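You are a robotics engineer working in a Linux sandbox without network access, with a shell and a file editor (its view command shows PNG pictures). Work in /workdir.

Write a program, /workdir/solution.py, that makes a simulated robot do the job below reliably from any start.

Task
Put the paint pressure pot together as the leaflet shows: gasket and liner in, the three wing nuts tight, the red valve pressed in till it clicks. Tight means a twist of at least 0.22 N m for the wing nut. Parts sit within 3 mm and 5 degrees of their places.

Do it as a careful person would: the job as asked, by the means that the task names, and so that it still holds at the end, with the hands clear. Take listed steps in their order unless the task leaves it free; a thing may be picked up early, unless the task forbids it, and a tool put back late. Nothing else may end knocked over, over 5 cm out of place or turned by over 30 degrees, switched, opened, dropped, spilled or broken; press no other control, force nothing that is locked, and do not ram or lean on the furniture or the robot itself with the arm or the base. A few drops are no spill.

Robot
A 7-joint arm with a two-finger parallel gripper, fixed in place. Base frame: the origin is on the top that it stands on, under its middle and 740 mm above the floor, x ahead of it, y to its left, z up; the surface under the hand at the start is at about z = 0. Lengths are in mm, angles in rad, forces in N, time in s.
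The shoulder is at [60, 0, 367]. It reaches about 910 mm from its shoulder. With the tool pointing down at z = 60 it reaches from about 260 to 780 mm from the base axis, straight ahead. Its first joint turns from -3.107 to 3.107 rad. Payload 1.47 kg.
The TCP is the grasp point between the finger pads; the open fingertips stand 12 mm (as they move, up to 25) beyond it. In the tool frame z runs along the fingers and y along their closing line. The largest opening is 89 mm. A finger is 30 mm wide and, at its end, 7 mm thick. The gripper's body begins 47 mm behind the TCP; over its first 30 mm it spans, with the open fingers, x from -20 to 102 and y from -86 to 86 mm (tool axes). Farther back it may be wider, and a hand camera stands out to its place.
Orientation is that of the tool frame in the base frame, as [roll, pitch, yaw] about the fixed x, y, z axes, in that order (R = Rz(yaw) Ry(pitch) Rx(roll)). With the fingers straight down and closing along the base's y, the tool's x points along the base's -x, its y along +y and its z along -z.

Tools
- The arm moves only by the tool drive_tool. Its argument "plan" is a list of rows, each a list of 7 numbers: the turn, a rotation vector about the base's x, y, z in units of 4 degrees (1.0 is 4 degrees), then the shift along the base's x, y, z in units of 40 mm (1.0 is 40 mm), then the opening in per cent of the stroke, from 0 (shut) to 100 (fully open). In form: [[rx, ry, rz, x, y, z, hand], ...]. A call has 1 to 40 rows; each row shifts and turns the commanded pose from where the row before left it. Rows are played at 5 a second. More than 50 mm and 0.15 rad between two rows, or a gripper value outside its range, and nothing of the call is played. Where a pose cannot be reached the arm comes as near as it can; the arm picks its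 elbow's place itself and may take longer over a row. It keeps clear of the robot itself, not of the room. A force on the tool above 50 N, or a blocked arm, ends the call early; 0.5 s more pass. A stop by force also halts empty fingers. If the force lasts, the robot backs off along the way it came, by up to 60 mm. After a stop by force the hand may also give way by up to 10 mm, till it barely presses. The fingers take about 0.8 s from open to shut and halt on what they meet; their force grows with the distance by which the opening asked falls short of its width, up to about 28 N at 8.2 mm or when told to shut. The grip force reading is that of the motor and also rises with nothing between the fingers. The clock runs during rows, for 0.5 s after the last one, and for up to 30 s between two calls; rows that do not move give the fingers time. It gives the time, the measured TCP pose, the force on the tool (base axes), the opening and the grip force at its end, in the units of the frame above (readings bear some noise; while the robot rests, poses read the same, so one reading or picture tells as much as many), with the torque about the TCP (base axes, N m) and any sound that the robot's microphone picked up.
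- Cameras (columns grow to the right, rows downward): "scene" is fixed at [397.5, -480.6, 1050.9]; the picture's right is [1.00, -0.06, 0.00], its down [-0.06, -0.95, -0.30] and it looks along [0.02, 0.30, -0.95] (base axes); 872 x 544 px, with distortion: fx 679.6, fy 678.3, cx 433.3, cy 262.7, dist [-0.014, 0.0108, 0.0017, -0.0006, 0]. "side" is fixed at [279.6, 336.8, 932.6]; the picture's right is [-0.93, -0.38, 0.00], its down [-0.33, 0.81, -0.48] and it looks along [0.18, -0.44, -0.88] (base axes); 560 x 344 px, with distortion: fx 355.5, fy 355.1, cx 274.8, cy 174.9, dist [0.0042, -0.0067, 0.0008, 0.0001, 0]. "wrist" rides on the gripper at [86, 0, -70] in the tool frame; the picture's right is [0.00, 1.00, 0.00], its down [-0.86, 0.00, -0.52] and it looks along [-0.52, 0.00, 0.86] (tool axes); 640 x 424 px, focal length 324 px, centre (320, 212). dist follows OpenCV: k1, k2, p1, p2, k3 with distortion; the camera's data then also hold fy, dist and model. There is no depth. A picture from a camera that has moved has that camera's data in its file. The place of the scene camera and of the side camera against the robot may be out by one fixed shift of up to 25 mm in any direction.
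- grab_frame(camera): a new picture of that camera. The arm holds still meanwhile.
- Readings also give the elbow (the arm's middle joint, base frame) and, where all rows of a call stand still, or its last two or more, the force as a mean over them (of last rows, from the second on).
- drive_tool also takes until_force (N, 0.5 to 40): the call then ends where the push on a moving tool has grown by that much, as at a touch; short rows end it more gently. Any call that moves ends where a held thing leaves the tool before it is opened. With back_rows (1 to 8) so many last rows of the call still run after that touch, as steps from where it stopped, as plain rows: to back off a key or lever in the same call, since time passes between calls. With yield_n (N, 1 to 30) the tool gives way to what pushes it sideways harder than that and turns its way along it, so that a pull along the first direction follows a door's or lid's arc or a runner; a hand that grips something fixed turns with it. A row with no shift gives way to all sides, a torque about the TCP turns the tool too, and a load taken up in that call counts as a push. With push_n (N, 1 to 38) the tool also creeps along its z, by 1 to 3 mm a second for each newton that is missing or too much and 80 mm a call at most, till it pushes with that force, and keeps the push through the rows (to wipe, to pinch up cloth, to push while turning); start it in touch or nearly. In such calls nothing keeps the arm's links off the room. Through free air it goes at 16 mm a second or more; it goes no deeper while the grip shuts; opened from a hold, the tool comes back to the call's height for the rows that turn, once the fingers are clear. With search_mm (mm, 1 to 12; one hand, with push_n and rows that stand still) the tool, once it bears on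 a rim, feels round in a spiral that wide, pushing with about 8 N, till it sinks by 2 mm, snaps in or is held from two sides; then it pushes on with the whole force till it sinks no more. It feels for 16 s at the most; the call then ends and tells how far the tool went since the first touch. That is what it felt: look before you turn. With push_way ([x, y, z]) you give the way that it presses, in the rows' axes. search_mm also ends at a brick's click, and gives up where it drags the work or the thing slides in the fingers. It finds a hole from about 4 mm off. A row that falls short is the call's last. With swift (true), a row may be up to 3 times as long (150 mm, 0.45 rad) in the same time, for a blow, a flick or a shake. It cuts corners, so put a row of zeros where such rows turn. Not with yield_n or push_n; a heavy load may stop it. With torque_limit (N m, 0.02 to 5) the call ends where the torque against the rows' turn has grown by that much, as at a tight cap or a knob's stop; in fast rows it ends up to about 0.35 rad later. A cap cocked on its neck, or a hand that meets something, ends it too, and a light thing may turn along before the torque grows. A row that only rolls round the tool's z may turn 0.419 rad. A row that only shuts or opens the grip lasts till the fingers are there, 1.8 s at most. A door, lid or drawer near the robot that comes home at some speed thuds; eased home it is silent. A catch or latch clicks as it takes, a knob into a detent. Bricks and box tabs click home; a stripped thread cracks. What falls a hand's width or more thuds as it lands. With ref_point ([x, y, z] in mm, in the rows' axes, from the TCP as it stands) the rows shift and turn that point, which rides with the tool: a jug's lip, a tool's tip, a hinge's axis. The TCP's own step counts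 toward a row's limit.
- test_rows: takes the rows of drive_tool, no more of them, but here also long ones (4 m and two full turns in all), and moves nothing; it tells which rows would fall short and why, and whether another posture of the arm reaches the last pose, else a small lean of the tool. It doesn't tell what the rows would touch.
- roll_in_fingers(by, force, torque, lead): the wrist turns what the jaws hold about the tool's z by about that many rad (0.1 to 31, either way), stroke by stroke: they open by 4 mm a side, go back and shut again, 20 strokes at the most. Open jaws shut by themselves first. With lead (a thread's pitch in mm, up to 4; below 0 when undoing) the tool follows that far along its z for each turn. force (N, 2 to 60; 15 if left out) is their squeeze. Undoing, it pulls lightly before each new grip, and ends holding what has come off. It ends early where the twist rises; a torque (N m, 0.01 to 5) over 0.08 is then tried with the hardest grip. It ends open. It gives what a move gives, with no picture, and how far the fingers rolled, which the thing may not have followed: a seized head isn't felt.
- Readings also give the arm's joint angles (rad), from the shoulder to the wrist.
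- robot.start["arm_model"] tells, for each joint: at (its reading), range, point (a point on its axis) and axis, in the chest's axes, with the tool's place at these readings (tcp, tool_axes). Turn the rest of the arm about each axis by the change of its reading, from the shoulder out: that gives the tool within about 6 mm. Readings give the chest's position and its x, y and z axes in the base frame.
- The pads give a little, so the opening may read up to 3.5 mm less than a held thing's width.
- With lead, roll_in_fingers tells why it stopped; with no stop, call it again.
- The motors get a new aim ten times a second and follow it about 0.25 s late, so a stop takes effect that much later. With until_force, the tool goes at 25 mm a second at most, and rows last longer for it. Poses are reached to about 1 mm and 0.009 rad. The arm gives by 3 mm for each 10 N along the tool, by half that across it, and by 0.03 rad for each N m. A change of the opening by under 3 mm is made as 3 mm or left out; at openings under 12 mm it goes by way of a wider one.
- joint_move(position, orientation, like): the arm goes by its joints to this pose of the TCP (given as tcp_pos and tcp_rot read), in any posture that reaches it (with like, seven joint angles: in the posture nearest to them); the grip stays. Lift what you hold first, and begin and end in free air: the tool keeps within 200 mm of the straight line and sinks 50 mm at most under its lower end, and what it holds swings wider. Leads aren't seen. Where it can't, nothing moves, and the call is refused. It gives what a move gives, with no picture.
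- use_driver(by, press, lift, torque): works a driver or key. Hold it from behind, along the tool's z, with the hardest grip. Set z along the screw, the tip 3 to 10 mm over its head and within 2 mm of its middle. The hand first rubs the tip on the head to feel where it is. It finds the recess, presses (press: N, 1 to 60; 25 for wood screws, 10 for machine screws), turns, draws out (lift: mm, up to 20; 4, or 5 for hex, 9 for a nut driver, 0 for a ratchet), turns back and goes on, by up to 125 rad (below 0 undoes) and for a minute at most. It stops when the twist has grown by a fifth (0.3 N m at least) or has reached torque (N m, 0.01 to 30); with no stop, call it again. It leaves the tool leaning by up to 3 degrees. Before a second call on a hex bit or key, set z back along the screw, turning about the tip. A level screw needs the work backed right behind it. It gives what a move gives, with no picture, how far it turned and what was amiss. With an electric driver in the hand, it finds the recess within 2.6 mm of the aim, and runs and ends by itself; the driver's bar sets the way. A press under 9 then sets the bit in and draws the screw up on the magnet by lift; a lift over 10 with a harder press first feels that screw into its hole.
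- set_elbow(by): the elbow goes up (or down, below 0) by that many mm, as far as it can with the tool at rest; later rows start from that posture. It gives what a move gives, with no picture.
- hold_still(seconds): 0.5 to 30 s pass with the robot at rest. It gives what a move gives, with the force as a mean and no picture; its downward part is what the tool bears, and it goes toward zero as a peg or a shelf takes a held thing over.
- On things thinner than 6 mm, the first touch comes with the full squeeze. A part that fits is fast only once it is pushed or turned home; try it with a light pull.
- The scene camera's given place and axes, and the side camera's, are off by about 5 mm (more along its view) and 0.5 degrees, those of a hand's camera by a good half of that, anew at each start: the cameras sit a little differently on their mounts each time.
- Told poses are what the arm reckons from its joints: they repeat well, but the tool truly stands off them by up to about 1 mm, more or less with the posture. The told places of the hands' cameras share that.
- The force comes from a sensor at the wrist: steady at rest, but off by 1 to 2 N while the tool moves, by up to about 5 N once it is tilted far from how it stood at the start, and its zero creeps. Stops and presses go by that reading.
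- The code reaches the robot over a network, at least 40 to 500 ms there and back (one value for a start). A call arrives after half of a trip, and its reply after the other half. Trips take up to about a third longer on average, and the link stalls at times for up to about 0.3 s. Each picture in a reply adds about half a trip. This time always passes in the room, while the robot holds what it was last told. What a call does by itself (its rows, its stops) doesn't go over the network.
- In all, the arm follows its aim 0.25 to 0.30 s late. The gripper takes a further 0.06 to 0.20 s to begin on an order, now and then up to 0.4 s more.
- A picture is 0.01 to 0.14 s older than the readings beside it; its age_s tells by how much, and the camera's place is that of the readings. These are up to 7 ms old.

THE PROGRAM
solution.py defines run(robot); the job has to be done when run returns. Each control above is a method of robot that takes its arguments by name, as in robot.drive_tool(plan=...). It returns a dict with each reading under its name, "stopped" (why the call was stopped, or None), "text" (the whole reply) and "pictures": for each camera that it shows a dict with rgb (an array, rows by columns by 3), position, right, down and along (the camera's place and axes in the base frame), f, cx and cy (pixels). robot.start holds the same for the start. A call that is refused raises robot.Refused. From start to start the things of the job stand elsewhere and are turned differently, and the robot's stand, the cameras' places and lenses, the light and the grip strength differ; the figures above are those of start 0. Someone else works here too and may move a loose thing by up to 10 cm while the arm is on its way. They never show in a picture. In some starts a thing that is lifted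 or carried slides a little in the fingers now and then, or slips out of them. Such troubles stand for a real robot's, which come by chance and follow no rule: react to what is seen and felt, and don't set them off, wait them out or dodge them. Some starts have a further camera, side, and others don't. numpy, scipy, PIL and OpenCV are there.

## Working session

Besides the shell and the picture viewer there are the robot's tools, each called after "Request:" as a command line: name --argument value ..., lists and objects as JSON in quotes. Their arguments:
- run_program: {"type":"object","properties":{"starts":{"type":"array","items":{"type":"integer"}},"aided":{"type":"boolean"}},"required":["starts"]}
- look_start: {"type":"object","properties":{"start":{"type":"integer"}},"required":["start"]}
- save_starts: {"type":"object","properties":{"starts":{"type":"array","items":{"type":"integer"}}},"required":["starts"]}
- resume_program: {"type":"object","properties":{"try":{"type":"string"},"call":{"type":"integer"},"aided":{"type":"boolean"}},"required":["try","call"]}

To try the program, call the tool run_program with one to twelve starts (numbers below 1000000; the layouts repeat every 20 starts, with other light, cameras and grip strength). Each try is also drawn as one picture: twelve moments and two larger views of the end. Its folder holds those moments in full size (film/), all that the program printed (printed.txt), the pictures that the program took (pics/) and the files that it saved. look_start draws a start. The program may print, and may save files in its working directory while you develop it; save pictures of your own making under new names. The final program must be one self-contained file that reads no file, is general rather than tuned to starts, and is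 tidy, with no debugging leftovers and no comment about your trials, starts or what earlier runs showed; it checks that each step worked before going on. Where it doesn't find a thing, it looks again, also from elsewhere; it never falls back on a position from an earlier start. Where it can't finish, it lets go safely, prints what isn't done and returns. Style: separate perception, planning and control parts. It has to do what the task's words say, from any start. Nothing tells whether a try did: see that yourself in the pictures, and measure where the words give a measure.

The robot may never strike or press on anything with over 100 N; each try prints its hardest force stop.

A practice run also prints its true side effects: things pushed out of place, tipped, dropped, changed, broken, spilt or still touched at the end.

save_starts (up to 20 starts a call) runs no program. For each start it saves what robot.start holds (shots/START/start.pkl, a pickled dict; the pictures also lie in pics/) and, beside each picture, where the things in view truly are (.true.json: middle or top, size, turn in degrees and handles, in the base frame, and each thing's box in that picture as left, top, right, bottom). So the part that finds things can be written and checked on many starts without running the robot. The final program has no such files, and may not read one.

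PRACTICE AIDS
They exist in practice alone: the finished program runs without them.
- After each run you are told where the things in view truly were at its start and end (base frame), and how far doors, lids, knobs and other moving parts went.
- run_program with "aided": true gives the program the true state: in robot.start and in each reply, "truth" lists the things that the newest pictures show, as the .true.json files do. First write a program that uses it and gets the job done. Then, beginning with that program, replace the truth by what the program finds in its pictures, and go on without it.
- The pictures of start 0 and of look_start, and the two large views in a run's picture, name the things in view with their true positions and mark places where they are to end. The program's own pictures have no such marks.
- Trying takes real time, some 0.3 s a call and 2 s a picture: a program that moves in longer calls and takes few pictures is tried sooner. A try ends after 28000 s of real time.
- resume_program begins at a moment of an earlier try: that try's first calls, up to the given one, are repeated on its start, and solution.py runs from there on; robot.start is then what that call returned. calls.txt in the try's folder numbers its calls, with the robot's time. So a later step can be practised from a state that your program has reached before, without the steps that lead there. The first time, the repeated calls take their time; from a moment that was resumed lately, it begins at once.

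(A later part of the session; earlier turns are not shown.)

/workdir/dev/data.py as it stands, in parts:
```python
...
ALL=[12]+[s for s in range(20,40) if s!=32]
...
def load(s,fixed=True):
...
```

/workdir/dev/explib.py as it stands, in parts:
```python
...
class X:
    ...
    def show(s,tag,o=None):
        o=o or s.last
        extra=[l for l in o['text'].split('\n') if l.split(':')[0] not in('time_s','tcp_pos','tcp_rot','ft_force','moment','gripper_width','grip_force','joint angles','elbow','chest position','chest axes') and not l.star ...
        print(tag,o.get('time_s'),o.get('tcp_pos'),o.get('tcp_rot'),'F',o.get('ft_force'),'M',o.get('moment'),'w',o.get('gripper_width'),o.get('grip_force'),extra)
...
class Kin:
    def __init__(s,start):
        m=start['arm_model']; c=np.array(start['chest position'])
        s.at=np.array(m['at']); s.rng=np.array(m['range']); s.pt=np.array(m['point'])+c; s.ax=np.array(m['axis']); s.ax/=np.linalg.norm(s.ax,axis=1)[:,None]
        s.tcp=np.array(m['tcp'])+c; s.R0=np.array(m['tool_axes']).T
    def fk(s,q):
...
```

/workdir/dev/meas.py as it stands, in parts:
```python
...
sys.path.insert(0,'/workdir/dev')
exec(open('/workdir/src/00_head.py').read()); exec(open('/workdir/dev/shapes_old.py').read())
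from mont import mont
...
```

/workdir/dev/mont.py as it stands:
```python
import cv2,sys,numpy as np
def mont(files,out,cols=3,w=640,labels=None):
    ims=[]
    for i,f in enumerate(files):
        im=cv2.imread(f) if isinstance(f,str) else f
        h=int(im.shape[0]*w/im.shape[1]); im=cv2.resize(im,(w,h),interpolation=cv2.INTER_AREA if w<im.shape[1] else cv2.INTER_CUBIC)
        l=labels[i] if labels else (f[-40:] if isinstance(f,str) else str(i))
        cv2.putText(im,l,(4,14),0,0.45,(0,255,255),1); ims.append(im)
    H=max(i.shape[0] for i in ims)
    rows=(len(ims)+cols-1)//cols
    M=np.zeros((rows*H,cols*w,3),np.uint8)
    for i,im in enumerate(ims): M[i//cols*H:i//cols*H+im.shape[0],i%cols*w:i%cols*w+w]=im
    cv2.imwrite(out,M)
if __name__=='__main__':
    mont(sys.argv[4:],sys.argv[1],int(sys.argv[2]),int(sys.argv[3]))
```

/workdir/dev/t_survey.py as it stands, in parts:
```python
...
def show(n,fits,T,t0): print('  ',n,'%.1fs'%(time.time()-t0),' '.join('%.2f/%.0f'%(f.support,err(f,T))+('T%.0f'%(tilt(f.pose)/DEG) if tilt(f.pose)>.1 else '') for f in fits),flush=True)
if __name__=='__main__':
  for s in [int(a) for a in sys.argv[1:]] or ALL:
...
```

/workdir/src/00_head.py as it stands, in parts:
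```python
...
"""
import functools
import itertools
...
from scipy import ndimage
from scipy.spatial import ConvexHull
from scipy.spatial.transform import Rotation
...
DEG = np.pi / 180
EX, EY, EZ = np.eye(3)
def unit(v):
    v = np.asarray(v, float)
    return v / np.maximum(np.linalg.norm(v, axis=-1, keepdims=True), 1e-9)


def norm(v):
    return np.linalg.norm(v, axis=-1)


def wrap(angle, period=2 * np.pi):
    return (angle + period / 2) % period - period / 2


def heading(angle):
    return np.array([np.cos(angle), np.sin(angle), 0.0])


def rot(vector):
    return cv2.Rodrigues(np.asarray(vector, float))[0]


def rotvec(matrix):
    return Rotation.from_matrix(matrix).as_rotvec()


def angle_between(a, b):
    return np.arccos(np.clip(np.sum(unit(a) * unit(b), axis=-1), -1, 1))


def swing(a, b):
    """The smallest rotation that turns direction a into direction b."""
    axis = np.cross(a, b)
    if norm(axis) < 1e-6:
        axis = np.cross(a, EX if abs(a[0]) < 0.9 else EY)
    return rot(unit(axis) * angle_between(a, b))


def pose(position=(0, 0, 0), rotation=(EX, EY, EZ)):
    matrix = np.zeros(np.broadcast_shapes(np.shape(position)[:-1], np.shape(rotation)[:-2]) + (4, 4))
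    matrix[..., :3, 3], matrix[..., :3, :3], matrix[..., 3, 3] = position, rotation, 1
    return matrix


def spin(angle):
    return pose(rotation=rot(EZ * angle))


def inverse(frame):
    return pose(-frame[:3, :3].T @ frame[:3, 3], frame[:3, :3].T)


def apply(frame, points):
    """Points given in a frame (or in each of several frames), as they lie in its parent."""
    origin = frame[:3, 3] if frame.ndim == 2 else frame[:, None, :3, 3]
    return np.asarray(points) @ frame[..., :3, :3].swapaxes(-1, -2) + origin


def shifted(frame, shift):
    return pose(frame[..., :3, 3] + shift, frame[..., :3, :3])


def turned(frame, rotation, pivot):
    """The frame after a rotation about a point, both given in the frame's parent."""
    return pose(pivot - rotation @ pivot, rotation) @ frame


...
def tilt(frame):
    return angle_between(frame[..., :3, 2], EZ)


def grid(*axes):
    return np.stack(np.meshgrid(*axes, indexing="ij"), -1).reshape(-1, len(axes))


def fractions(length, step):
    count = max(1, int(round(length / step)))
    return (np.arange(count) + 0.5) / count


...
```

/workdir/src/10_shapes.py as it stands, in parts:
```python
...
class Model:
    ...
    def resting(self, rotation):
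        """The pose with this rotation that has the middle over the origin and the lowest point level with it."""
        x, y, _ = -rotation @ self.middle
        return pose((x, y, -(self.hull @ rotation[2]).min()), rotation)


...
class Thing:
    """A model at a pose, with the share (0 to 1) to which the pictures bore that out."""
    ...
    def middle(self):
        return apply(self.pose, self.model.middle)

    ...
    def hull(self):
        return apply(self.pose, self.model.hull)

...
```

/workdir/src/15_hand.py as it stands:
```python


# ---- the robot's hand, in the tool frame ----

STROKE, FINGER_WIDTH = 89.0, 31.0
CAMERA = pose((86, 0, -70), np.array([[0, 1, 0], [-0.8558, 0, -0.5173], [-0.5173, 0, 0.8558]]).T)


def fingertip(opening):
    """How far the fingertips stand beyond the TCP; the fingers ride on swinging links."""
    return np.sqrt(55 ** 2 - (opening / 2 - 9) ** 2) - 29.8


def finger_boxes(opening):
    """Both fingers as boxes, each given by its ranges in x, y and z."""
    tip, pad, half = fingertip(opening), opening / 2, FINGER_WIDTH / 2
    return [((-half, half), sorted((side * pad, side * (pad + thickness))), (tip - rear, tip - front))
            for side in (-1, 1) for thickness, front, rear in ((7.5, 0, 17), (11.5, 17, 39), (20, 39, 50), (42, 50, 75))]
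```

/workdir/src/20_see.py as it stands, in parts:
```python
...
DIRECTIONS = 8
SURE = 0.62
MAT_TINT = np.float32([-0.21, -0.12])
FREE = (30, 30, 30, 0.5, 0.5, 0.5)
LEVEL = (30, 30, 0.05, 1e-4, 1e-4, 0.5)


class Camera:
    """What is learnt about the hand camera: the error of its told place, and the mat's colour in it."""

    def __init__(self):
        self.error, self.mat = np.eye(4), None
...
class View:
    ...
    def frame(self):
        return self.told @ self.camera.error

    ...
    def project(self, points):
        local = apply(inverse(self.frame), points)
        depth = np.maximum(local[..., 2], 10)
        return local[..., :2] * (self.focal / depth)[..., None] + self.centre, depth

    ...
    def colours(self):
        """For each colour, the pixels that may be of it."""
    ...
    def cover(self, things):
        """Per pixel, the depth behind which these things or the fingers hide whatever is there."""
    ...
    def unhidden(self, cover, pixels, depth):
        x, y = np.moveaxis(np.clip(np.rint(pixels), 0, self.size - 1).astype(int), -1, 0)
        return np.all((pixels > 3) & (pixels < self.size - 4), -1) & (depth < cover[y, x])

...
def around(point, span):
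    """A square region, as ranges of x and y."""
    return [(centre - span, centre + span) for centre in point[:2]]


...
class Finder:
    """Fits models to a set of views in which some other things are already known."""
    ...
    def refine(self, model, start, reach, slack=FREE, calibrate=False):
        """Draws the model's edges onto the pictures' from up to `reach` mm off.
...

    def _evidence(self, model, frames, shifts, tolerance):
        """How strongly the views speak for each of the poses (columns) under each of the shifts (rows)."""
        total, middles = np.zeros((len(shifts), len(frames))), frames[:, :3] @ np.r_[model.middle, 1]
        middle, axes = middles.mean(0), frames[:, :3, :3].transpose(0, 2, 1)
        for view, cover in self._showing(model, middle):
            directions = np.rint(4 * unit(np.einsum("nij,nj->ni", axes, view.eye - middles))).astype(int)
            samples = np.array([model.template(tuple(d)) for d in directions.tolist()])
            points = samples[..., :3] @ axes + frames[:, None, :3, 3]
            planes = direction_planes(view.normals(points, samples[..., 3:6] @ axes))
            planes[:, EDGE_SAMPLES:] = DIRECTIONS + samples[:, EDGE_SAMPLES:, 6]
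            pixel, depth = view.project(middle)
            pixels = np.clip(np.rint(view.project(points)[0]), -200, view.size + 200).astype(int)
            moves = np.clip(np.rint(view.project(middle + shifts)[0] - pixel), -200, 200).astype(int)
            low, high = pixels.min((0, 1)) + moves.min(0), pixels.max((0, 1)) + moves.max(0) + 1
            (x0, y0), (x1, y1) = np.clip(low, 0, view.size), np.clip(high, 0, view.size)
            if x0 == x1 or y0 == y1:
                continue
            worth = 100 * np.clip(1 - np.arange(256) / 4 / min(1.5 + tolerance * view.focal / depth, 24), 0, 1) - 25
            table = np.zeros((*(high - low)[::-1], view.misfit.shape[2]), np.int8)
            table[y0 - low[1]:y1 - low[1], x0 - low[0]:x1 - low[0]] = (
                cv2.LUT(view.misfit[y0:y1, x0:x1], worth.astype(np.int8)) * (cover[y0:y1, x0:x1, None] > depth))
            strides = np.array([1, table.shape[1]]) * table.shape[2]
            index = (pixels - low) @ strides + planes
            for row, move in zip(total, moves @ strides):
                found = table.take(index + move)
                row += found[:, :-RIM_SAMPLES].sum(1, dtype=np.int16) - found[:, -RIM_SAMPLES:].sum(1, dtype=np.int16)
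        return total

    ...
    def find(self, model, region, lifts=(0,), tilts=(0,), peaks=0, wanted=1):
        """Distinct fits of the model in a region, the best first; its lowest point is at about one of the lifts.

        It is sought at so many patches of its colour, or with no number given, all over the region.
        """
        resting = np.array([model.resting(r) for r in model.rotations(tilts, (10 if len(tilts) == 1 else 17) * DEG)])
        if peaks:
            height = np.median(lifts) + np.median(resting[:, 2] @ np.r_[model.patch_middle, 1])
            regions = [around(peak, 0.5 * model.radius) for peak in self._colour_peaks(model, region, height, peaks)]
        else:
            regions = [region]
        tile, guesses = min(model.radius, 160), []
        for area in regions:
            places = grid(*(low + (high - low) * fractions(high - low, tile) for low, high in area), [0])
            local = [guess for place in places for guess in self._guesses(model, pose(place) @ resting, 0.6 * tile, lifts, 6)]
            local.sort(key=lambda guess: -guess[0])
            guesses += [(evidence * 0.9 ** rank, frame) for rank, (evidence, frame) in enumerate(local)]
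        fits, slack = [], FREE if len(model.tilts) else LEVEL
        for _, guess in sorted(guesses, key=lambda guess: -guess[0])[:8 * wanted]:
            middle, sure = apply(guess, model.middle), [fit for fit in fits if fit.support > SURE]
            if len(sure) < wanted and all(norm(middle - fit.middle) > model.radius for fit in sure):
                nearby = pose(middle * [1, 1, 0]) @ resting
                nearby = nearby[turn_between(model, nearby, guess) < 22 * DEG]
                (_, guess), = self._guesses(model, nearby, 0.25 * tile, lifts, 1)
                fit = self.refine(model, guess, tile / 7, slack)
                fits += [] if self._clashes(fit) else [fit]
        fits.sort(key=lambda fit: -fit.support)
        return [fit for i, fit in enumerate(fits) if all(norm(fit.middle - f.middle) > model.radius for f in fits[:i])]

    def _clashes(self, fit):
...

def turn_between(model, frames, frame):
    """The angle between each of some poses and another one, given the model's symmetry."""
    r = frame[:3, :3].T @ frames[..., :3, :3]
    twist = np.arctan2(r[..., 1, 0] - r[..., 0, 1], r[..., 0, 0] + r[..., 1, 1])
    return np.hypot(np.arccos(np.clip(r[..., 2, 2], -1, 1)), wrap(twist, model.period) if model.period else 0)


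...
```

```bash
cd /workdir && cat >> src/15_hand.py <<'E'


@functools.lru_cache(maxsize=None)
def hand_balls(opening):
    """Balls (rows of x, y, z and radius) that stand for the fingers, the gripper's body and the camera."""
    def filled(box, step, radius):
        return grid(*(np.linspace(low, high, int(np.ceil((high - low) / step)) + 1) for low, high in box), [radius])

    fingers = [filled(box, step, radius) for box, (step, radius)
               in zip(finger_boxes(opening), itertools.cycle(((4.5, 1.5), (8, 2), (16, 3), (21, 5))))]
    return np.vstack([*fingers,
                      filled(((-10, 10), (-30, 30), (-70, -70)), 30, 24),
                      filled(((0, 0), (-22, 22), (-160, -105)), 60, 46),
                      filled(((50, 90), (-14, 14), (-84, -84)), 40, 32)])
E
cat > src/25_bench.py <<'E'


def aligned(frame, other, period):
    """A frame turned about its own z, by whole periods or (period 0) freely, to come nearest to another."""
    r = frame[:3, :3].T @ other[:3, :3]
    twist = np.arctan2(r[1, 0] - r[0, 1], r[0, 0] + r[1, 1])
    return frame @ spin(twist - wrap(twist, period) if period else twist)


def see_in_hand(view, model, held):
    """The fit, in the tool frame, of a part that the fingers are thought to hold at that pose."""
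    view = copy.copy(view)
    view.told, view.tool = inverse(view.tool) @ view.told, pose()
    finder = Finder([view], [])
    fit = finder.refine(model, held, 1.5, IN_FINGERS)
    if fit.support < SURE:
        pads = EZ * (fingertip(view.opening) - 10)
        starts = np.array([turned(held, rot(EY * angle * DEG), pads) for angle in range(-40, 41, 5)])
        shifts = grid(np.arange(-12, 13), [0], np.arange(-9, 16, 3))
        evidence = finder.evidence(model, starts, shifts, 1.5)
        for column in np.argsort(-evidence.max(0))[:3]:
            start = shifted(starts[column], shifts[evidence[:, column].argmax()])
            fit = best_of([fit, finder.refine(model, start, 2.5, IN_FINGERS)])
    return fit


def best_of(fits):
    return max(fits, key=lambda fit: fit.support)


class Bench:
    """What is known of the bench: its bare mat, the fixtures, the pot, the parts on it and the loose ones."""

    def __init__(self):
        self.mat, self.pot = None, None
        self.fixtures, self.fitted, self.loose = [Thing(ROBOT_FOOT, pose(), 1)], [], []

    def things(self, *left_out):
        everything = (*self.fixtures, self.pot, *self.fitted, *self.loose)
        return [thing for thing in everything if thing and thing.support > POSSIBLE and thing not in left_out]

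    def map_mat(self, views):
        """Notes the places where most views that show them show bare mat."""
        places = grid(*(np.arange(low, high, MAT_CELL) for low, high in BENCH), [0])
        votes = np.zeros(len(places))
        for view in views:
            pixels, depth = view.project(places)
            seen = view.unhidden(view.cover([]), pixels, depth)
            x, y = np.rint(pixels[seen]).astype(int).T
            votes[seen] += cv2.blur(view.colours[..., MAT].astype(np.float32), (7, 7))[y, x] - 0.5
        bare = (votes > 0).reshape(len(np.unique(places[:, 0])), -1)
        self.mat = places[ndimage.binary_opening(bare, np.ones((5, 5))).ravel()]

    def seek(self, model, views, region=BENCH, wanted=1, left_out=()):
        """Fits of a model in a region, the best first: upright if that will do, else at any tilt, else up on the pot."""
        finder, fits, peaks = Finder(views, self.things(*left_out)), [], 12 if model is NUT else 4
        if not len(model.tilts):
            return finder.find(model, region, peaks=3)
        searches = [(region, LOW_LIFTS, [0]), (region, LOW_LIFTS, [0, *model.tilts])]
        if all(low < middle < high for middle, (low, high) in zip(self.pot.middle, region)):
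            searches.append((around(self.pot.middle, 70), HIGH_LIFTS, [0, *model.tilts]))
        for search in searches:
            fits = distinct(fits + finder.find(model, *search, peaks, wanted))
            if sum(fit.support > LIKELY for fit in fits) >= wanted:
                break
        return fits

    def note_loose(self, model, views, wanted=1):
        fits = self.seek(model, views, wanted=wanted)
        self.loose += [fit for fit in fits[:wanted + 1] if fit.support > FAINT]

    def calibrate(self, views):
        """Fits the pot and the camera's error together."""
        finder = Finder(views, [])
        for reach in (8, 3):
            self.pot = finder.refine(POT, self.pot.pose, reach, LEVEL, calibrate=True)

    def place_pot(self, views, search=False):
        """Follows the pot, with all that is on it, in new views; False if they do not show it."""
        fit = Finder(views, self.things(self.pot)).refine(POT, self.pot.pose, 3, LEVEL)
        if search and fit.support < SURE:
            fit = best_of([fit, *self.seek(POT, views, around(fit.middle, 2 * STRAY), left_out=(self.pot, *self.fitted))])
        if fit.support > (FAINT if search else LIKELY):
            change = aligned(fit.pose, self.pot.pose, POT.period) @ inverse(self.pot.pose)
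            for thing in (self.pot, *self.fitted):
                thing.pose = change @ thing.pose
        return fit.support > LIKELY

    def place(self, thing, views):
        """Fits a part, and the things beside it, to close views; it is sought farther off if it has gone."""
        for other in self.fixtures[1:] + self.loose:
            if other is not thing and other.distance(thing.middle[None])[0] < thing.model.radius + 40:
                slack = FREE if len(other.model.tilts) else LEVEL
                fit = Finder(views, self.things(other)).refine(other.model, other.pose, 3, slack)
                if fit.support > LIKELY or other in self.loose:
                    other.pose, other.support = fit.pose, fit.support
        model, finder = thing.model, Finder(views, self.things(thing))
        lifts = thing.hull[:, 2].min() + np.array([-6, 0, 6])
        fit = finder.refine(model, thing.pose, 3)
        for tilts in ([0], [0, *model.tilts]):
            if fit.support < CERTAIN:
                fit = best_of([fit, *finder.find(model, around(thing.middle, 1), lifts, tilts)])
        if fit.support < SURE:
            fit = best_of([fit, *self.seek(model, views, around(thing.middle, STRAY), left_out=(thing,))])
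        fit = finder.polish(fit)
        thing.pose, thing.support = fit.pose, fit.support
        self.loose = [other for other in self.loose
                      if other is thing or other.support > LIKELY or norm(other.middle - thing.middle) > model.radius]

    def still_there(self, thing, view):
        fit = Finder([view], self.things(thing)).refine(thing.model, thing.pose, 1.5, LEVEL)
        return fit.support > POSSIBLE and norm(fit.middle - thing.middle) < 2
E
python3 - <<'E'
p='src/20_see.py'; s=open(p).read()
s=s.replace("SURE = 0.62\n","FAINT, POSSIBLE, LIKELY, SURE, CERTAIN = 0.3, 0.42, 0.52, 0.62, 0.72\n")
s=s.replace("LEVEL = (30, 30, 0.05, 1e-4, 1e-4, 0.5)\n","""LEVEL = (30, 30, 0.05, 1e-4, 1e-4, 0.5)
UPRIGHT = (30, 30, 30, 1e-4, 1e-4, 0.5)
IN_FINGERS = (3, 0.3, 2, 0.02, 0.1, 0.1)
BENCH = ((20, 960), (-800, 700))
LOW_LIFTS, HIGH_LIFTS = (0, 9, 18), (92, 101, 110, 119, 128)
STRAY, MAT_CELL = 140, 10
""")
s=s.replace("_evidence","evidence")
s=s.replace('''        fits.sort(key=lambda fit: -fit.support)
        return [fit for i, fit in enumerate(fits) if all(norm(fit.middle - f.middle) > model.radius for f in fits[:i])]
''','''        return distinct(fits)

    def polish(self, fit):
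        """A last, fine fit; one that stands all but upright is taken as upright."""
        fit = self.refine(fit.model, fit.pose, 1)
        if tilt(fit.pose) * fit.model.radius < 1.2:
            fit = self.refine(fit.model, turned(fit.pose, swing(fit.pose[:3, 2], EZ), fit.middle), 1, UPRIGHT)
        return fit
''')
s=s.replace('''def turn_between(''','''def distinct(fits):
    """The fits, best first, less those that overlap a better one."""
    fits = sorted(fits, key=lambda fit: -fit.support)
    return [fit for i, fit in enumerate(fits) if all(norm(fit.middle - f.middle) > fit.model.radius for f in fits[:i])]


def turn_between(''')
open(p,'w').write(s)
p='src/00_head.py'; s=open(p).read()
s=s.replace("import functools","import copy\nimport functools")
open(p,'w').write(s)
E
cat > src/30_plan.py <<'E'


# ======================================================================================
# Planning
# ======================================================================================

DOWN = np.diag([-1.0, 1.0, -1.0])
STAND_OFF, TRAVEL_HEIGHT, UNSEEN_HEIGHT, STEEPEST = 45.0, 150.0, 280.0, 92 * DEG


@dataclass(frozen=True)
class Handle:
    """A feature of a part on which the fingers can close, at right angles to the part's axis."""
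    width: float
    points: tuple  # points of the part that may come between the pads, the best first
    depths: tuple  # how far the fingertips reach past that point, the best first
    leans: range  # degrees between the fingers and the part's axis
    asides: tuple = (0,)  # how far the point may lie from the middle of the pads
    bearings: tuple = ()  # degrees of the closing line about the axis; any, if none are given
    ring: float = 0.0  # the radius of a ring that is taken by its wall
    squeeze: float = 0.0  # the opening to ask for while holding

    def grasps(self, up):
        """Tool poses in the part's frame, and their costs; `up` is the vertical in that frame."""
        bearings = np.array(self.bearings) * DEG if self.bearings else np.arctan2(up[1], up[0]) + np.arange(24) * 15 * DEG
        leans = sorted({sign * lean * DEG for lean in self.leans for sign in (1, -1)})
        rotations = np.array([rot(EZ * bearing) @ rot(EY * lean) @ DOWN for bearing in bearings for lean in leans])
        frames, costs = [], []
        for (i, point), (j, depth), aside, wall in itertools.product(
                enumerate(self.points), enumerate(self.depths), self.asides, {self.ring, -self.ring}):
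            frames.append(pose(point - rotations @ (aside, wall, fingertip(self.width) - depth), rotations))
            costs.append(np.full(len(rotations), 0.3 * i + 0.4 * j + 0.02 * abs(aside)))
        return np.vstack(frames), np.concatenate(costs)

    @property
    def wide(self):
        return self.width + 18

    @property
    def loose(self):
        return self.width + 9


@dataclass(frozen=True)
class Part:
    """How a part is taken and where it goes; heights are counted from its seat."""
    model: Model
    handles: tuple
    seat: float  # the height of its seat in the pot's frame
    stages: tuple  # the heights at which it is lined up on its way in
    drop: float  # from this height it may be left to sink home
    keyed: float = 0.0  # the period of the turns at which it fits; any turn, if 0
    rests: tuple = (0,)  # degrees of tilt at which it can be set down on the mat


GASKET_PART = Part(GASKET, (Handle(16.5, ((0, 0, 2.2),), (7, 4, 1.6), range(0, 31, 10), (0, -11, 11), ring=41),),
                   seat=92, stages=(60, 22), drop=13)
LINER_PART = Part(LINER, (Handle(58, ((0, 0, 83), (0, 0, 50), (0, 0, 12)), (10, 5), range(0, 166, 15), squeeze=51),),
                  seat=18, stages=(135, 90), drop=16, rests=(0, 90))
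LID_PART = Part(LID, (Handle(26, ((0, 0, 41),), (14, 9, 5), range(0, 91, 10), (0, -6, 6)),
                      Handle(7, ((0, 0, -25), (0, 0, -40)), (12, 7), range(60, 151, 10)),
                      Handle(21, tuple(apply(stud, (0, 0, 11)) for stud in STUDS), (9, 5), range(0, 181, 20))),
                seat=97, stages=(120, 48), drop=2, keyed=LID.period, rests=(56.5,))
NUT_PART = Part(NUT, (Handle(18, ((0, 0, 7),), (4.5, 2, 0), range(0, 61, 10), (0, -8, 8), (0, 180, -15, 15, 165, 195)),
                      Handle(36.6, ((0, 0, 15.5),), (8, 5, 2), range(0, 91, 10), (0, -9, 9), (90, 270))),
                seat=126.5, stages=(18,), drop=3)
VALVE_PART = Part(VALVE, (Handle(19.6, ((0, 0, 30), (0, 0, 17)), (9, 6, 3), range(0, 151, 10), (0, -8, 8)),),
                  seat=137, stages=(20,), drop=3, rests=(88,))


def lean_of(tools):
    return np.pi - tilt(tools)


def backed(tools, distance):
    return tools @ pose((0, 0, -distance))


class Arm:
    """The arm's kinematics, for many postures at once."""

    def __init__(self, start):
        model, chest = start["arm_model"], pose(start["chest position"], np.transpose(start["chest axes"]))
        self.at, self.range = np.array(model["at"]), np.transpose(model["range"]) + [[0.25], [-0.25]]
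        self.points, self.axes = apply(chest, model["point"]), unit(model["axis"]) @ chest[:3, :3].T
        self.tool = chest @ pose(model["tcp"], np.transpose(model["tool_axes"]))
        self.shoulder, elbow, wrist = self.points[[1, 3, 5]]
        self.stretch = 0.975 * (norm(elbow - self.shoulder) + norm(wrist - elbow))

    def forward(self, joints):
        """The tool's poses, and a point on each joint's axis and its direction."""
        frames, points, axes = pose(), [], []
        for point, axis, angles in zip(self.points, self.axes, (joints - self.at).T):
            rotations = Rotation.from_rotvec(np.outer(angles, axis)).as_matrix()
            frames = frames @ pose(point - rotations @ point, rotations)
            points.append(frames[:, :3] @ np.r_[point, 1])
            axes.append(frames[:, :3, :3] @ axis)
        return frames @ self.tool, np.stack(points, 1), np.stack(axes, 1)

    def solve(self, tools, joints=None):
        """Joint angles for tool poses, with the elbow up, and whether each pose is reached."""
        if joints is None:
            x, y, _ = (tools[:, :3, 3] - self.shoulder).T
            joints = np.tile([0, 0.2, 0, 1.8, 0, 1.0, 0], (len(tools), 1))
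            joints[:, 0] = np.arctan2(y, x)
            twist = self.forward(joints)[0][:, :3, :3].swapaxes(1, 2) @ tools[:, :3, :3]
            joints[:, 6] = np.arctan2(twist[:, 1, 0] - twist[:, 0, 1], twist[:, 0, 0] + twist[:, 1, 1])
        pull = np.array([0, 0, 8e-4, 0, 1e-4, 0, 0])
        for turn in range(22):
            reached, points, axes = self.forward(joints)
            error = np.c_[(tools - reached)[:, :3, 3] / 300, rotvec(tools[:, :3, :3] @ reached[:, :3, :3].swapaxes(1, 2))]
            jacobian = np.concatenate([np.cross(axes, reached[:, None, :3, 3] - points) / 300, axes], 2)
            step = np.linalg.solve(jacobian @ jacobian.swapaxes(1, 2) + np.diag(pull + 1e-3),
                                   jacobian @ error[..., None] - (turn < 18) * (pull * joints)[..., None])[..., 0]
            joints = joints + step / np.maximum(1, np.abs(step).max(1, keepdims=True) / 0.4)
            joints[:, 6] = wrap(joints[:, 6])
            joints = np.clip(joints, *self.range)
        return joints, (norm(error) < 0.003) & (norm(points[:, 5] - self.shoulder) < self.stretch)

    def balls(self, joints, load):
        """Balls that stand for the forearm, the wrist, and a load given in the tool frame."""
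        tools, points, _ = self.forward(joints)
        elbow, wrist, flange = points[:, 3], points[:, 5], tools[:, :3] @ (0, 0, -235, 1)
        centres = np.stack([elbow, (elbow + wrist) / 2, (elbow + 3 * wrist) / 4, wrist, flange], 1)
        return np.concatenate([centres, apply(tools, load[:, :3])], 1), np.r_[75, 75, 70, 70, 55, load[:, 3]]


@dataclass
class Transfer:
    """A way to take a part (the tool's pose in its frame, and the shift that lifts it clear) and where to put it."""
    handle: Handle
    grasp: np.ndarray
    lift: np.ndarray
    goal: np.ndarray
    cost: float


class Planner:
    """Chooses viewpoints, grasps and routes that keep clear of the bench and of the given things."""

    def __init__(self, arm, mat, things):
        self.arm, self.mat, self.things = arm, mat, things
        self.planes = np.array([[0, 0, 1, -UNSEEN_HEIGHT if mat is None else 1]])
        if mat is not None:
            around_robot = [arm.shoulder + 450 * heading(angle * DEG) for angle in range(0, 360, 30)]
            outline = cv2.approxPolyDP(cv2.convexHull(np.vstack([mat, around_robot])[:, :2].astype(np.int32)), 15, True)
            self.planes = np.vstack([self.planes, -np.insert(ConvexHull(outline[:, 0]).equations, 2, 0, axis=1)])

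    def _room(self, centres, radii, extra=()):
        """The clearance of each ball."""
        room = functools.reduce(np.minimum, (centres @ plane[:3] + plane[3] for plane in self.planes))
        for thing in (*self.things, *extra):
            near = norm(centres - thing.middle) < thing.model.radius + radii + 25
            if near.any():
                room[near] = np.minimum(room[near], thing.distance(centres[near]))
        return room - radii

    def route(self, joints, target, load):
        """Tool poses with their joint angles that lead to the target, high enough to keep the load clear; or None."""
        ends = np.array([self.arm.forward(joints[None])[0][0], target])
        last, reached = self.arm.solve(ends[1:])
        if not reached[0]:
            return None
        ends_joints, lowest = np.vstack([joints, last]), (apply(ends, load[:, :3])[..., 2] - load[:, 3]).min(1)
        base = TRAVEL_HEIGHT if norm((ends[0] - ends[1])[:2, 3]) > 90 else 0
        for rise in (0, 40, 90, 150, 220, 300):
            lifts = np.maximum(0, max(base, lowest.min()) + rise - lowest)
            raised = shifted(ends, np.outer(lifts, EZ))
            vias, reached = self.arm.solve(raised, ends_joints)
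            used = lifts > 15
            corners = np.vstack([joints, vias[used], last])
            if reached[used].all() and self._passable(self._divided(corners, 0.04), load):
                postures = self._divided(corners, np.r_[1.0, 1.5, 1.5, 1.5, 2, 2, 7])[1:]
                return list(zip([*self.arm.forward(postures)[0][:-1], target], postures))
        return None

    @staticmethod
    def _divided(corners, step):
        legs = [np.linspace(a, b, int(np.max(np.abs(b - a) / step)) + 2)[1:] for a, b in zip(corners, corners[1:])]
        return np.vstack([corners[0], *legs])

    def _passable(self, path, load):
        """Whether a path keeps a margin from everything; near its ends it may be as close as they are."""
        room = self._room(*self.arm.balls(path, load)).min(1)
        places = self.arm.forward(path)[0][:, :3, 3]
        wanted = [min(room[end] - 1, 5) + 0.1 * norm(places - places[end]) for end in (0, -1)]
        return np.all(room >= np.minimum(20, np.minimum(*wanted)))

    def overview(self, radius, height, bearings):
        """Tool poses from which the camera looks down on the bench, along an arc round the robot."""
        for bearing in np.array(bearings) * DEG:
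            rotation = rot(EZ * (bearing + np.pi / 2)) @ rot(EY * 25 * DEG) @ DOWN
            eye = self.arm.shoulder * [1, 1, 0] + radius * heading(bearing) + height * EZ
            yield pose(eye - rotation @ CAMERA[:3, 3], rotation)

    def viewpoints(self, thing, count, joints, load):
        """Tool poses from which the camera has a close, clear sight of a thing, from well-spread directions."""
        leans = [rot(heading(2 * np.pi * share) * lean * DEG) for lean in (0, 15, 30, 45) for share in fractions(lean, 3)]
        rotations = np.array([lean @ rot(EZ * yaw * DEG) @ DOWN for lean in leans for yaw in range(0, 360, 24)])
        sights = rotations @ rot(-EY * 6 * DEG) @ CAMERA[:3, 2]
        distance = 160 + 0.9 * thing.model.radius
        sights, rotations = np.vstack([sights, sights]), np.vstack([rotations, rotations])
        distances = np.repeat([distance, distance + 90], len(sights) // 2)
        tools = pose(thing.middle - distances[:, None] * sights - rotations @ CAMERA[:3, 3], rotations)
        postures, reached = self.arm.solve(tools)
        rays = thing.middle - sights[:, None] * np.arange(thing.model.radius + 10, distance, 10)[:, None]
        costs = (2 * lean_of(tools) ** 2 + 2 * (sights[:, 2] + 0.8) ** 2 + (distances - distance) / 120
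                 + 0.01 * postures[:, 6] ** 4 + 2 * (self._room(rays, 10).min(1) < 0))
        clear = reached.copy()
        clear[reached] = self._room(*self.arm.balls(postures[reached], load[::3])).min(1, initial=99) > 20
        tools, postures, sights, costs, chosen = tools[clear], postures[clear], sights[clear], costs[clear], []
        for _ in range(min(count, len(tools))):
            chosen.append(costs.argmin())
            costs = costs + 3 * np.clip(1 - angle_between(sights, sights[chosen[-1]]) / (50 * DEG), 0, 1)
        chosen.sort(key=lambda i: postures[i, 6], reverse=bool(joints[6] > 0))
        return tools[chosen]

    def _rate(self, tools, openings, shift, part=None):
        """A cost for working at each tool pose and leaving it by the shift; inf where that is not possible."""
        costs = np.zeros(len(tools))
        for opening, back in (*((opening, 0) for opening in openings), (max(openings), 20), (max(openings), STAND_OFF)):
            live, balls = np.flatnonzero(costs < np.inf), hand_balls(opening)
            centres = apply(backed(tools[live], back), balls[:, :3])
            room = self._room(centres, balls[:, 3])
            costs[live] += np.where(room.min(1) > 0, 0.002 * np.exp(-np.abs(room) / 4).sum(1), np.inf)
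            if part and len(live):
                room = part.distance(centres.reshape(-1, 3)).reshape(room.shape) - balls[:, 3]
                costs[live[room.min(1) < (0 if opening == max(openings) else -3.5)]] = np.inf
        live, joints = np.flatnonzero(costs < np.inf), None
        for poses in (tools, backed(tools, STAND_OFF), shifted(tools, shift)) if len(live) else ():
            joints, reached = self.arm.solve(poses[live], joints)
            clear = self._room(*self.arm.balls(joints, np.zeros((0, 4)))).min(1) > 5
            costs[live] += np.where(reached & clear, 0.002 * joints[:, 6] ** 4 + 0.05 * joints[:, 2] ** 2, np.inf)
        return costs

    def _lift(self, thing):
        """The shift that takes a part clear of everything: straight up, unless something hangs over it."""
        ways = [EZ, *(unit(EZ + slope * heading(angle * DEG)) for slope in (0.6, 2) for angle in range(0, 360, 30))]
        lengths, options = np.arange(0, 170, 6), []
        for way in ways:
            room = self._room(thing.hull + lengths[:, None, None] * way, 0).min(1)
            free = max(7, np.argmax(room > 14))
            options.append((min(0, room[:free].min() - min(room[0], 0) + 1.5), lengths[free] * way))
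            if not options[-1][0]:
                break
        return max(options, key=lambda option: option[0])[1]

    def transfer(self, part, thing, goals, drop, entry):
        """The best way to take a thing to one of the goal poses, from `entry` above it to within `drop`; or None."""
        lift = self._lift(thing)
        for handle in part.handles:
            grasps, costs = handle.grasps(thing.pose[2, :3])
            take_leans = lean_of(thing.pose @ grasps)
            put_leans = np.arccos(np.clip(-goals[:, 2, :3] @ grasps[:, :3, 2].T, -1, 1))
            costs = costs + take_leans ** 2 + put_leans.min(0) ** 2
            order = [i for i in np.argsort(costs) if max(take_leans[i], put_leans[:, i].min()) < STEEPEST]
            found, tried = [], 0
            for batch in (np.array(order[i:i + 200]) for i in range(0, len(order), 200)):
                rated = costs[batch] + self._rate(thing.pose @ grasps[batch], (handle.wide, handle.width), lift, thing)
                for cost, i in sorted(zip(rated[rated < np.inf], batch[rated < np.inf])):
                    ends = np.argsort(put_leans[:, i], kind="stable")[:60]
                    extra = self._rate(shifted(goals[ends], EZ * drop) @ grasps[i], (handle.loose, handle.width),
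                                       EZ * entry) + put_leans[ends, i] ** 2 - put_leans[:, i].min() ** 2
                    if extra.min() < np.inf:
                        found.append(Transfer(handle, grasps[i], lift, goals[ends[extra.argmin()]], cost + extra.min()))
                    tried += 1
                    if len(found) > 9 or tried > 300:
                        break
                if found or tried > 300:
                    break
            if found:
                return min(found, key=lambda transfer: transfer.cost)
        return None

    def to_seat(self, part, thing, seat):
        turns = np.arange(0, 2 * np.pi - 0.1, part.keyed or 15 * DEG)
        return self.transfer(part, thing, np.array([seat @ spin(turn) for turn in turns]), part.drop, part.stages[0])

    def rests(self, part, lean):
        """Poses at which a part can lie with this tilt on bare mat, well clear of everything and in easy reach."""
        bare = cKDTree(self.mat).query_ball_point(self.mat, 85, return_length=True) * MAT_CELL ** 2 / (np.pi * 85 ** 2)
        room = np.min([thing.distance(self.mat + 60 * EZ) for thing in self.things], 0)
        merit = 600 * bare + np.minimum(room, 170) - 0.4 * np.abs(norm((self.mat - self.arm.shoulder)[:, :2]) - 470)
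        merit -= 0.1 * min(norm(self.mat - thing.middle) for thing in self.things if thing.model is POT)
        spots = []
        for _ in range(3):
            spots.append(self.mat[merit.argmax()])
            merit = merit - 100 * (norm(self.mat - spots[-1]) < 70)
        rolls = np.arange(0, 2 * np.pi - 0.1, part.model.period or 15 * DEG) if lean else [0]
        lying = [part.model.resting(rot(EX * lean) @ rot(EZ * roll)) for roll in rolls]
        return np.vstack([pose(spot) @ spin(turn * DEG) @ lying for spot in spots for turn in range(0, 360, 30)])

    def to_mat(self, part, thing):
        """A way to set a part down, as upright as can be, where it can be taken afresh; or None."""
        for lean in np.array(part.rests) * DEG:
            transfer = self.transfer(part, thing, self.rests(part, lean), 1, STAND_OFF)
            if transfer:
                return transfer
        return None
E
sed -i 's/from scipy.spatial import ConvexHull/from scipy.spatial import ConvexHull, cKDTree/' src/00_head.py
cat > dev/t_plan.py <<'E'
from data import *
PARTS={GASKET:GASKET_PART,LINER:LINER_PART,LID:LID_PART,NUT:NUT_PART,VALVE:VALVE_PART}
def bench_of(s):
    f=f'/workdir/tmp/bench{s}.pkl'; M={m.name:m for m in(POT,GASKET,LINER,LID,NUT,VALVE,LID_BOARD,GASKET_BOARD,LEAFLET)}
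    if not os.path.exists(f):
        vs,T=load(s); b=Bench(); b.map_mat(vs[:9])
        for t in T:
            if t.t['tilt']:
                c=np.array(t.t['centre'],float); cv=[v for v in vs[9:] if norm(v.project(c)[0]-v.centre)<70]; F=Finder(cv,[])
                t.pose=F.refine(t.model,F.find(t.model,around(c,60),(0,9,18),np.r_[0,t.model.tilts],peaks=2)[0].pose,2).pose
        pickle.dump((b.mat,[(t.model.name,t.pose) for t in T]),open(f,'wb'))
    b=Bench(); b.mat,T=pickle.load(open(f,'rb'))
    for n,p in T:
        t=Thing(M[n],p,1)
        if t.model is POT: b.pot=t
        elif t.model in PARTS: b.loose.append(t)
        else: b.fixtures.append(t)
    return b
def describe(arm,t,tr):
    if tr is None: return 'NONE'
    a,c=t.pose@tr.grasp,tr.goal@tr.grasp; q=arm.solve(np.array([a,c]))[0]
    return 'w%.0f cost %.2f lean %.0f/%.0f tipz %.1f j7 %.1f/%.1f j3 %.1f/%.1f lift %s'%(tr.handle.width,tr.cost,lean_of(a)/DEG,lean_of(c)/DEG,apply(tr.grasp,EZ*fingertip(tr.handle.width))[2],q[0,6],q[1,6],q[0,2],q[1,2],tr.lift.round())
if __name__=='__main__':
  for s in [int(a) for a in sys.argv[1:]] or ALL:
    b=bench_of(s); start=pickle.load(open(f'/workdir/shots/{s}/start.pkl','rb')); arm=Arm(start); print(s); k=0
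    for m,part in PARTS.items():
        for t in [t for t in b.loose if t.model is m]:
            seat=b.pot.pose@(STUDS[k] if m is NUT else pose())@pose(EZ*part.seat); k+=m is NUT
            t0=time.time(); P=Planner(arm,b.mat,b.things(t)); vp=P.viewpoints(t,3,arm.at,hand_balls(STROKE)); t1=time.time()
            for _ in range(3):
                tr=P.to_seat(part,t,seat); print('  ',m.name.split()[-1],'vp',(lean_of(vp)/DEG).round(),'%.1fs %.1fs'%(t1-t0,time.time()-t1),describe(arm,t,tr),flush=True)
                if tr: break
                tr=P.to_mat(part,t); print('  ',m.name.split()[-1],'MAT %.1fs'%(time.time()-t1),describe(arm,t,tr),tr and tr.goal[:3,3])
                if not tr: break
                t.pose=tr.goal
            t.pose=seat if m is not NUT else shifted(seat,-7.5*EZ)
E
python3 dev/t_plan.py 20 12
```

```text
20
   gasket vp [15.  0. 15.] 0.3s 0.5s w16 cost 0.30 lean 0/0 tipz -4.8 j7 1.5/0.6 j3 0.0/0.0 lift [ 0.  0. 42.]
   liner vp [15.  0. 15.] 0.2s 1.3s w58 cost 0.17 lean 15/15 tipz 73.3 j7 -0.2/0.2 j3 -0.0/0.0 lift [ 0.  0. 42.]
   lid vp [15.  0.  0.] 0.3s 1.2s w26 cost 0.00 lean 0/0 tipz 27.0 j7 0.2/-0.3 j3 0.0/0.0 lift [ 0.  0. 42.]
   nut vp [15. 30. 15.] 0.3s 0.5s NONE
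   nut MAT 1.1s NONE None
   nut vp [ 0.  0. 15.] 0.3s 1.2s w18 cost 0.24 lean 0/0 tipz 2.5 j7 -0.6/-0.4 j3 0.0/0.0 lift [ 0.  0. 42.]
   nut vp [15. 15. 15.] 0.3s 0.9s w18 cost 1.18 lean 20/20 tipz 7.0 j7 -1.2/-0.2 j3 0.1/0.0 lift [ 0.  0. 42.]
   valve vp [15.  0.  0.] 0.2s 1.4s w20 cost 0.02 lean 0/0 tipz 21.0 j7 0.2/-0.0 j3 0.0/0.0 lift [ 0.  0. 42.]
12
   gasket vp [15. 15. 30.] 0.3s 1.3s w16 cost 0.90 lean 30/30 tipz 1.6 j7 0.1/0.1 j3 0.0/0.0 lift [ 0.  0. 42.]
   liner vp [ 0.  0. 15.] 0.3s 1.4s w58 cost 0.04 lean 0/0 tipz 73.0 j7 0.1/-0.4 j3 -0.0/-0.0 lift [ 0.  0. 42.]
   lid vp [0. 0. 0.] 0.3s 0.4s NONE
   lid MAT 1.5s w7 cost 2.71 lean 60/68 tipz -19.0 j7 0.4/2.3 j3 0.1/-0.1 lift [ 0.  0. 42.] [ 356.85 -365.45   40.03]
   lid vp [0. 0. 0.] 0.3s 2.3s w26 cost 0.84 lean 20/40 tipz 34.1 j7 -2.1/-0.1 j3 0.0/-0.0 lift [ 0.  0. 42.]
   nut vp [ 0.  0. 15.] 0.3s 1.2s w18 cost 0.20 lean 0/0 tipz 2.5 j7 -0.3/-0.0 j3 -0.0/0.0 lift [ 0.  0. 42.]
   nut vp [0. 0. 0.] 0.3s 0.5s w18 cost 3.94 lean 60/60 tipz 13.9 j7 -2.8/2.7 j3 0.1/-0.0 lift [ 0.  0. 42.]
   nut vp [0. 0. 0.] 0.3s 1.4s w18 cost 0.24 lean 0/0 tipz 2.5 j7 -0.6/0.3 j3 -0.0/0.0 lift [ 0.  0. 42.]
   valve vp [15. 15. 15.] 0.3s 1.6s w20 cost 0.08 lean 10/10 tipz 21.1 j7 -0.2/-0.2 j3 0.0/-0.0 lift [ 0.  0. 42.]
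```

```bash
cd /workdir && cat > tmp/d.py <<'E'
import sys; sys.path.insert(0,'dev')
from t_plan import *
for s in (20,12):
    b=bench_of(s); print([(t.model.name,t.pose[:3,3].round()) for t in b.things()])
arm=Arm(pickle.load(open(f'/workdir/shots/12/start.pkl','rb')))
for r in (170,190,200,210,230,260):
    for z in (36,80,200):
        q,ok=arm.solve(pose((60+r,0,z),rot(EZ*np.pi/2)@DOWN)[None]); print(r,z,q,ok)
E
python3 tmp/d.py
```

```text
[("robot's foot", array([0., 0., 0.])), ('lid board', array([ 687., -288.,    0.])), ('leaflet', array([732.,  47.,   0.])), ('gasket board', array([321., 160.,   0.])), ('pot', array([ 475., -151.,    0.])), ('gasket', array([283., 136.,  17.])), ('liner', array([305., -96.,   0.])), ('lid', array([ 708., -255.,   78.])), ('valve', array([ 568., -270.,    0.])), ('wing nut', array([ 779., -321.,    8.])), ('wing nut', array([ 643., -335.,    8.])), ('wing nut', array([ 704., -386.,    8.]))]
[("robot's foot", array([0., 0., 0.])), ('lid board', array([ 629., -227.,    0.])), ('leaflet', array([625., 183.,   0.])), ('gasket board', array([242., 140.,   0.])), ('pot', array([392., -53.,   0.])), ('gasket', array([214., 104.,  17.])), ('liner', array([380., 336.,   0.])), ('lid', array([585.,   3.,  50.])), ('valve', array([ 757., -256.,    0.])), ('wing nut', array([ 591., -458.,    0.])), ('wing nut', array([ 544., -315.,    0.])), ('wing nut', array([ 623., -327.,    8.]))]
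170 36 [[-0.   -1.77  0.    2.91  0.    1.55  1.57]] [False]
170 80 [[-0.   -1.77  0.    2.91  0.    1.56  1.57]] [False]
170 200 [[-0.   -1.42  0.    2.91  0.    1.33  1.57]] [False]
190 36 [[-0.    0.05  0.    2.91  0.   -0.11  1.57]] [False]
190 80 [[-0.   -1.77  0.    2.91  0.    1.35  1.57]] [False]
190 200 [[-0.   -1.12  0.    2.91  0.    1.1   1.57]] [False]
200 36 [[-0.    0.14 -0.    2.91  0.   -0.15  1.57]] [False]
200 80 [[-0.   -0.61  0.    2.91  0.    0.44  1.57]] [False]
200 200 [[-0.   -1.    0.    2.91  0.    1.02  1.57]] [False]
210 36 [[ 0.    0.19 -0.    2.91  0.   -0.16  1.57]] [False]
210 80 [[-0.   -0.31  0.    2.91 -0.    0.25  1.57]] [False]
210 200 [[-0.   -0.9   0.    2.91  0.    0.94  1.57]] [False]
230 36 [[ 0.    0.26 -0.    2.91  0.   -0.14  1.57]] [False]
230 80 [[-0.   -0.1   0.    2.91 -0.    0.15  1.57]] [False]
230 200 [[-0.   -0.73  0.    2.91  0.    0.84  1.57]] [False]
260 36 [[ 0.    0.3  -0.    2.91  0.   -0.09  1.57]] [False]
260 80 [[-0.    0.04 -0.    2.91 -0.    0.13  1.57]] [False]
260 200 [[-0.   -0.54  0.    2.91  0.    0.75  1.57]] [False]
```

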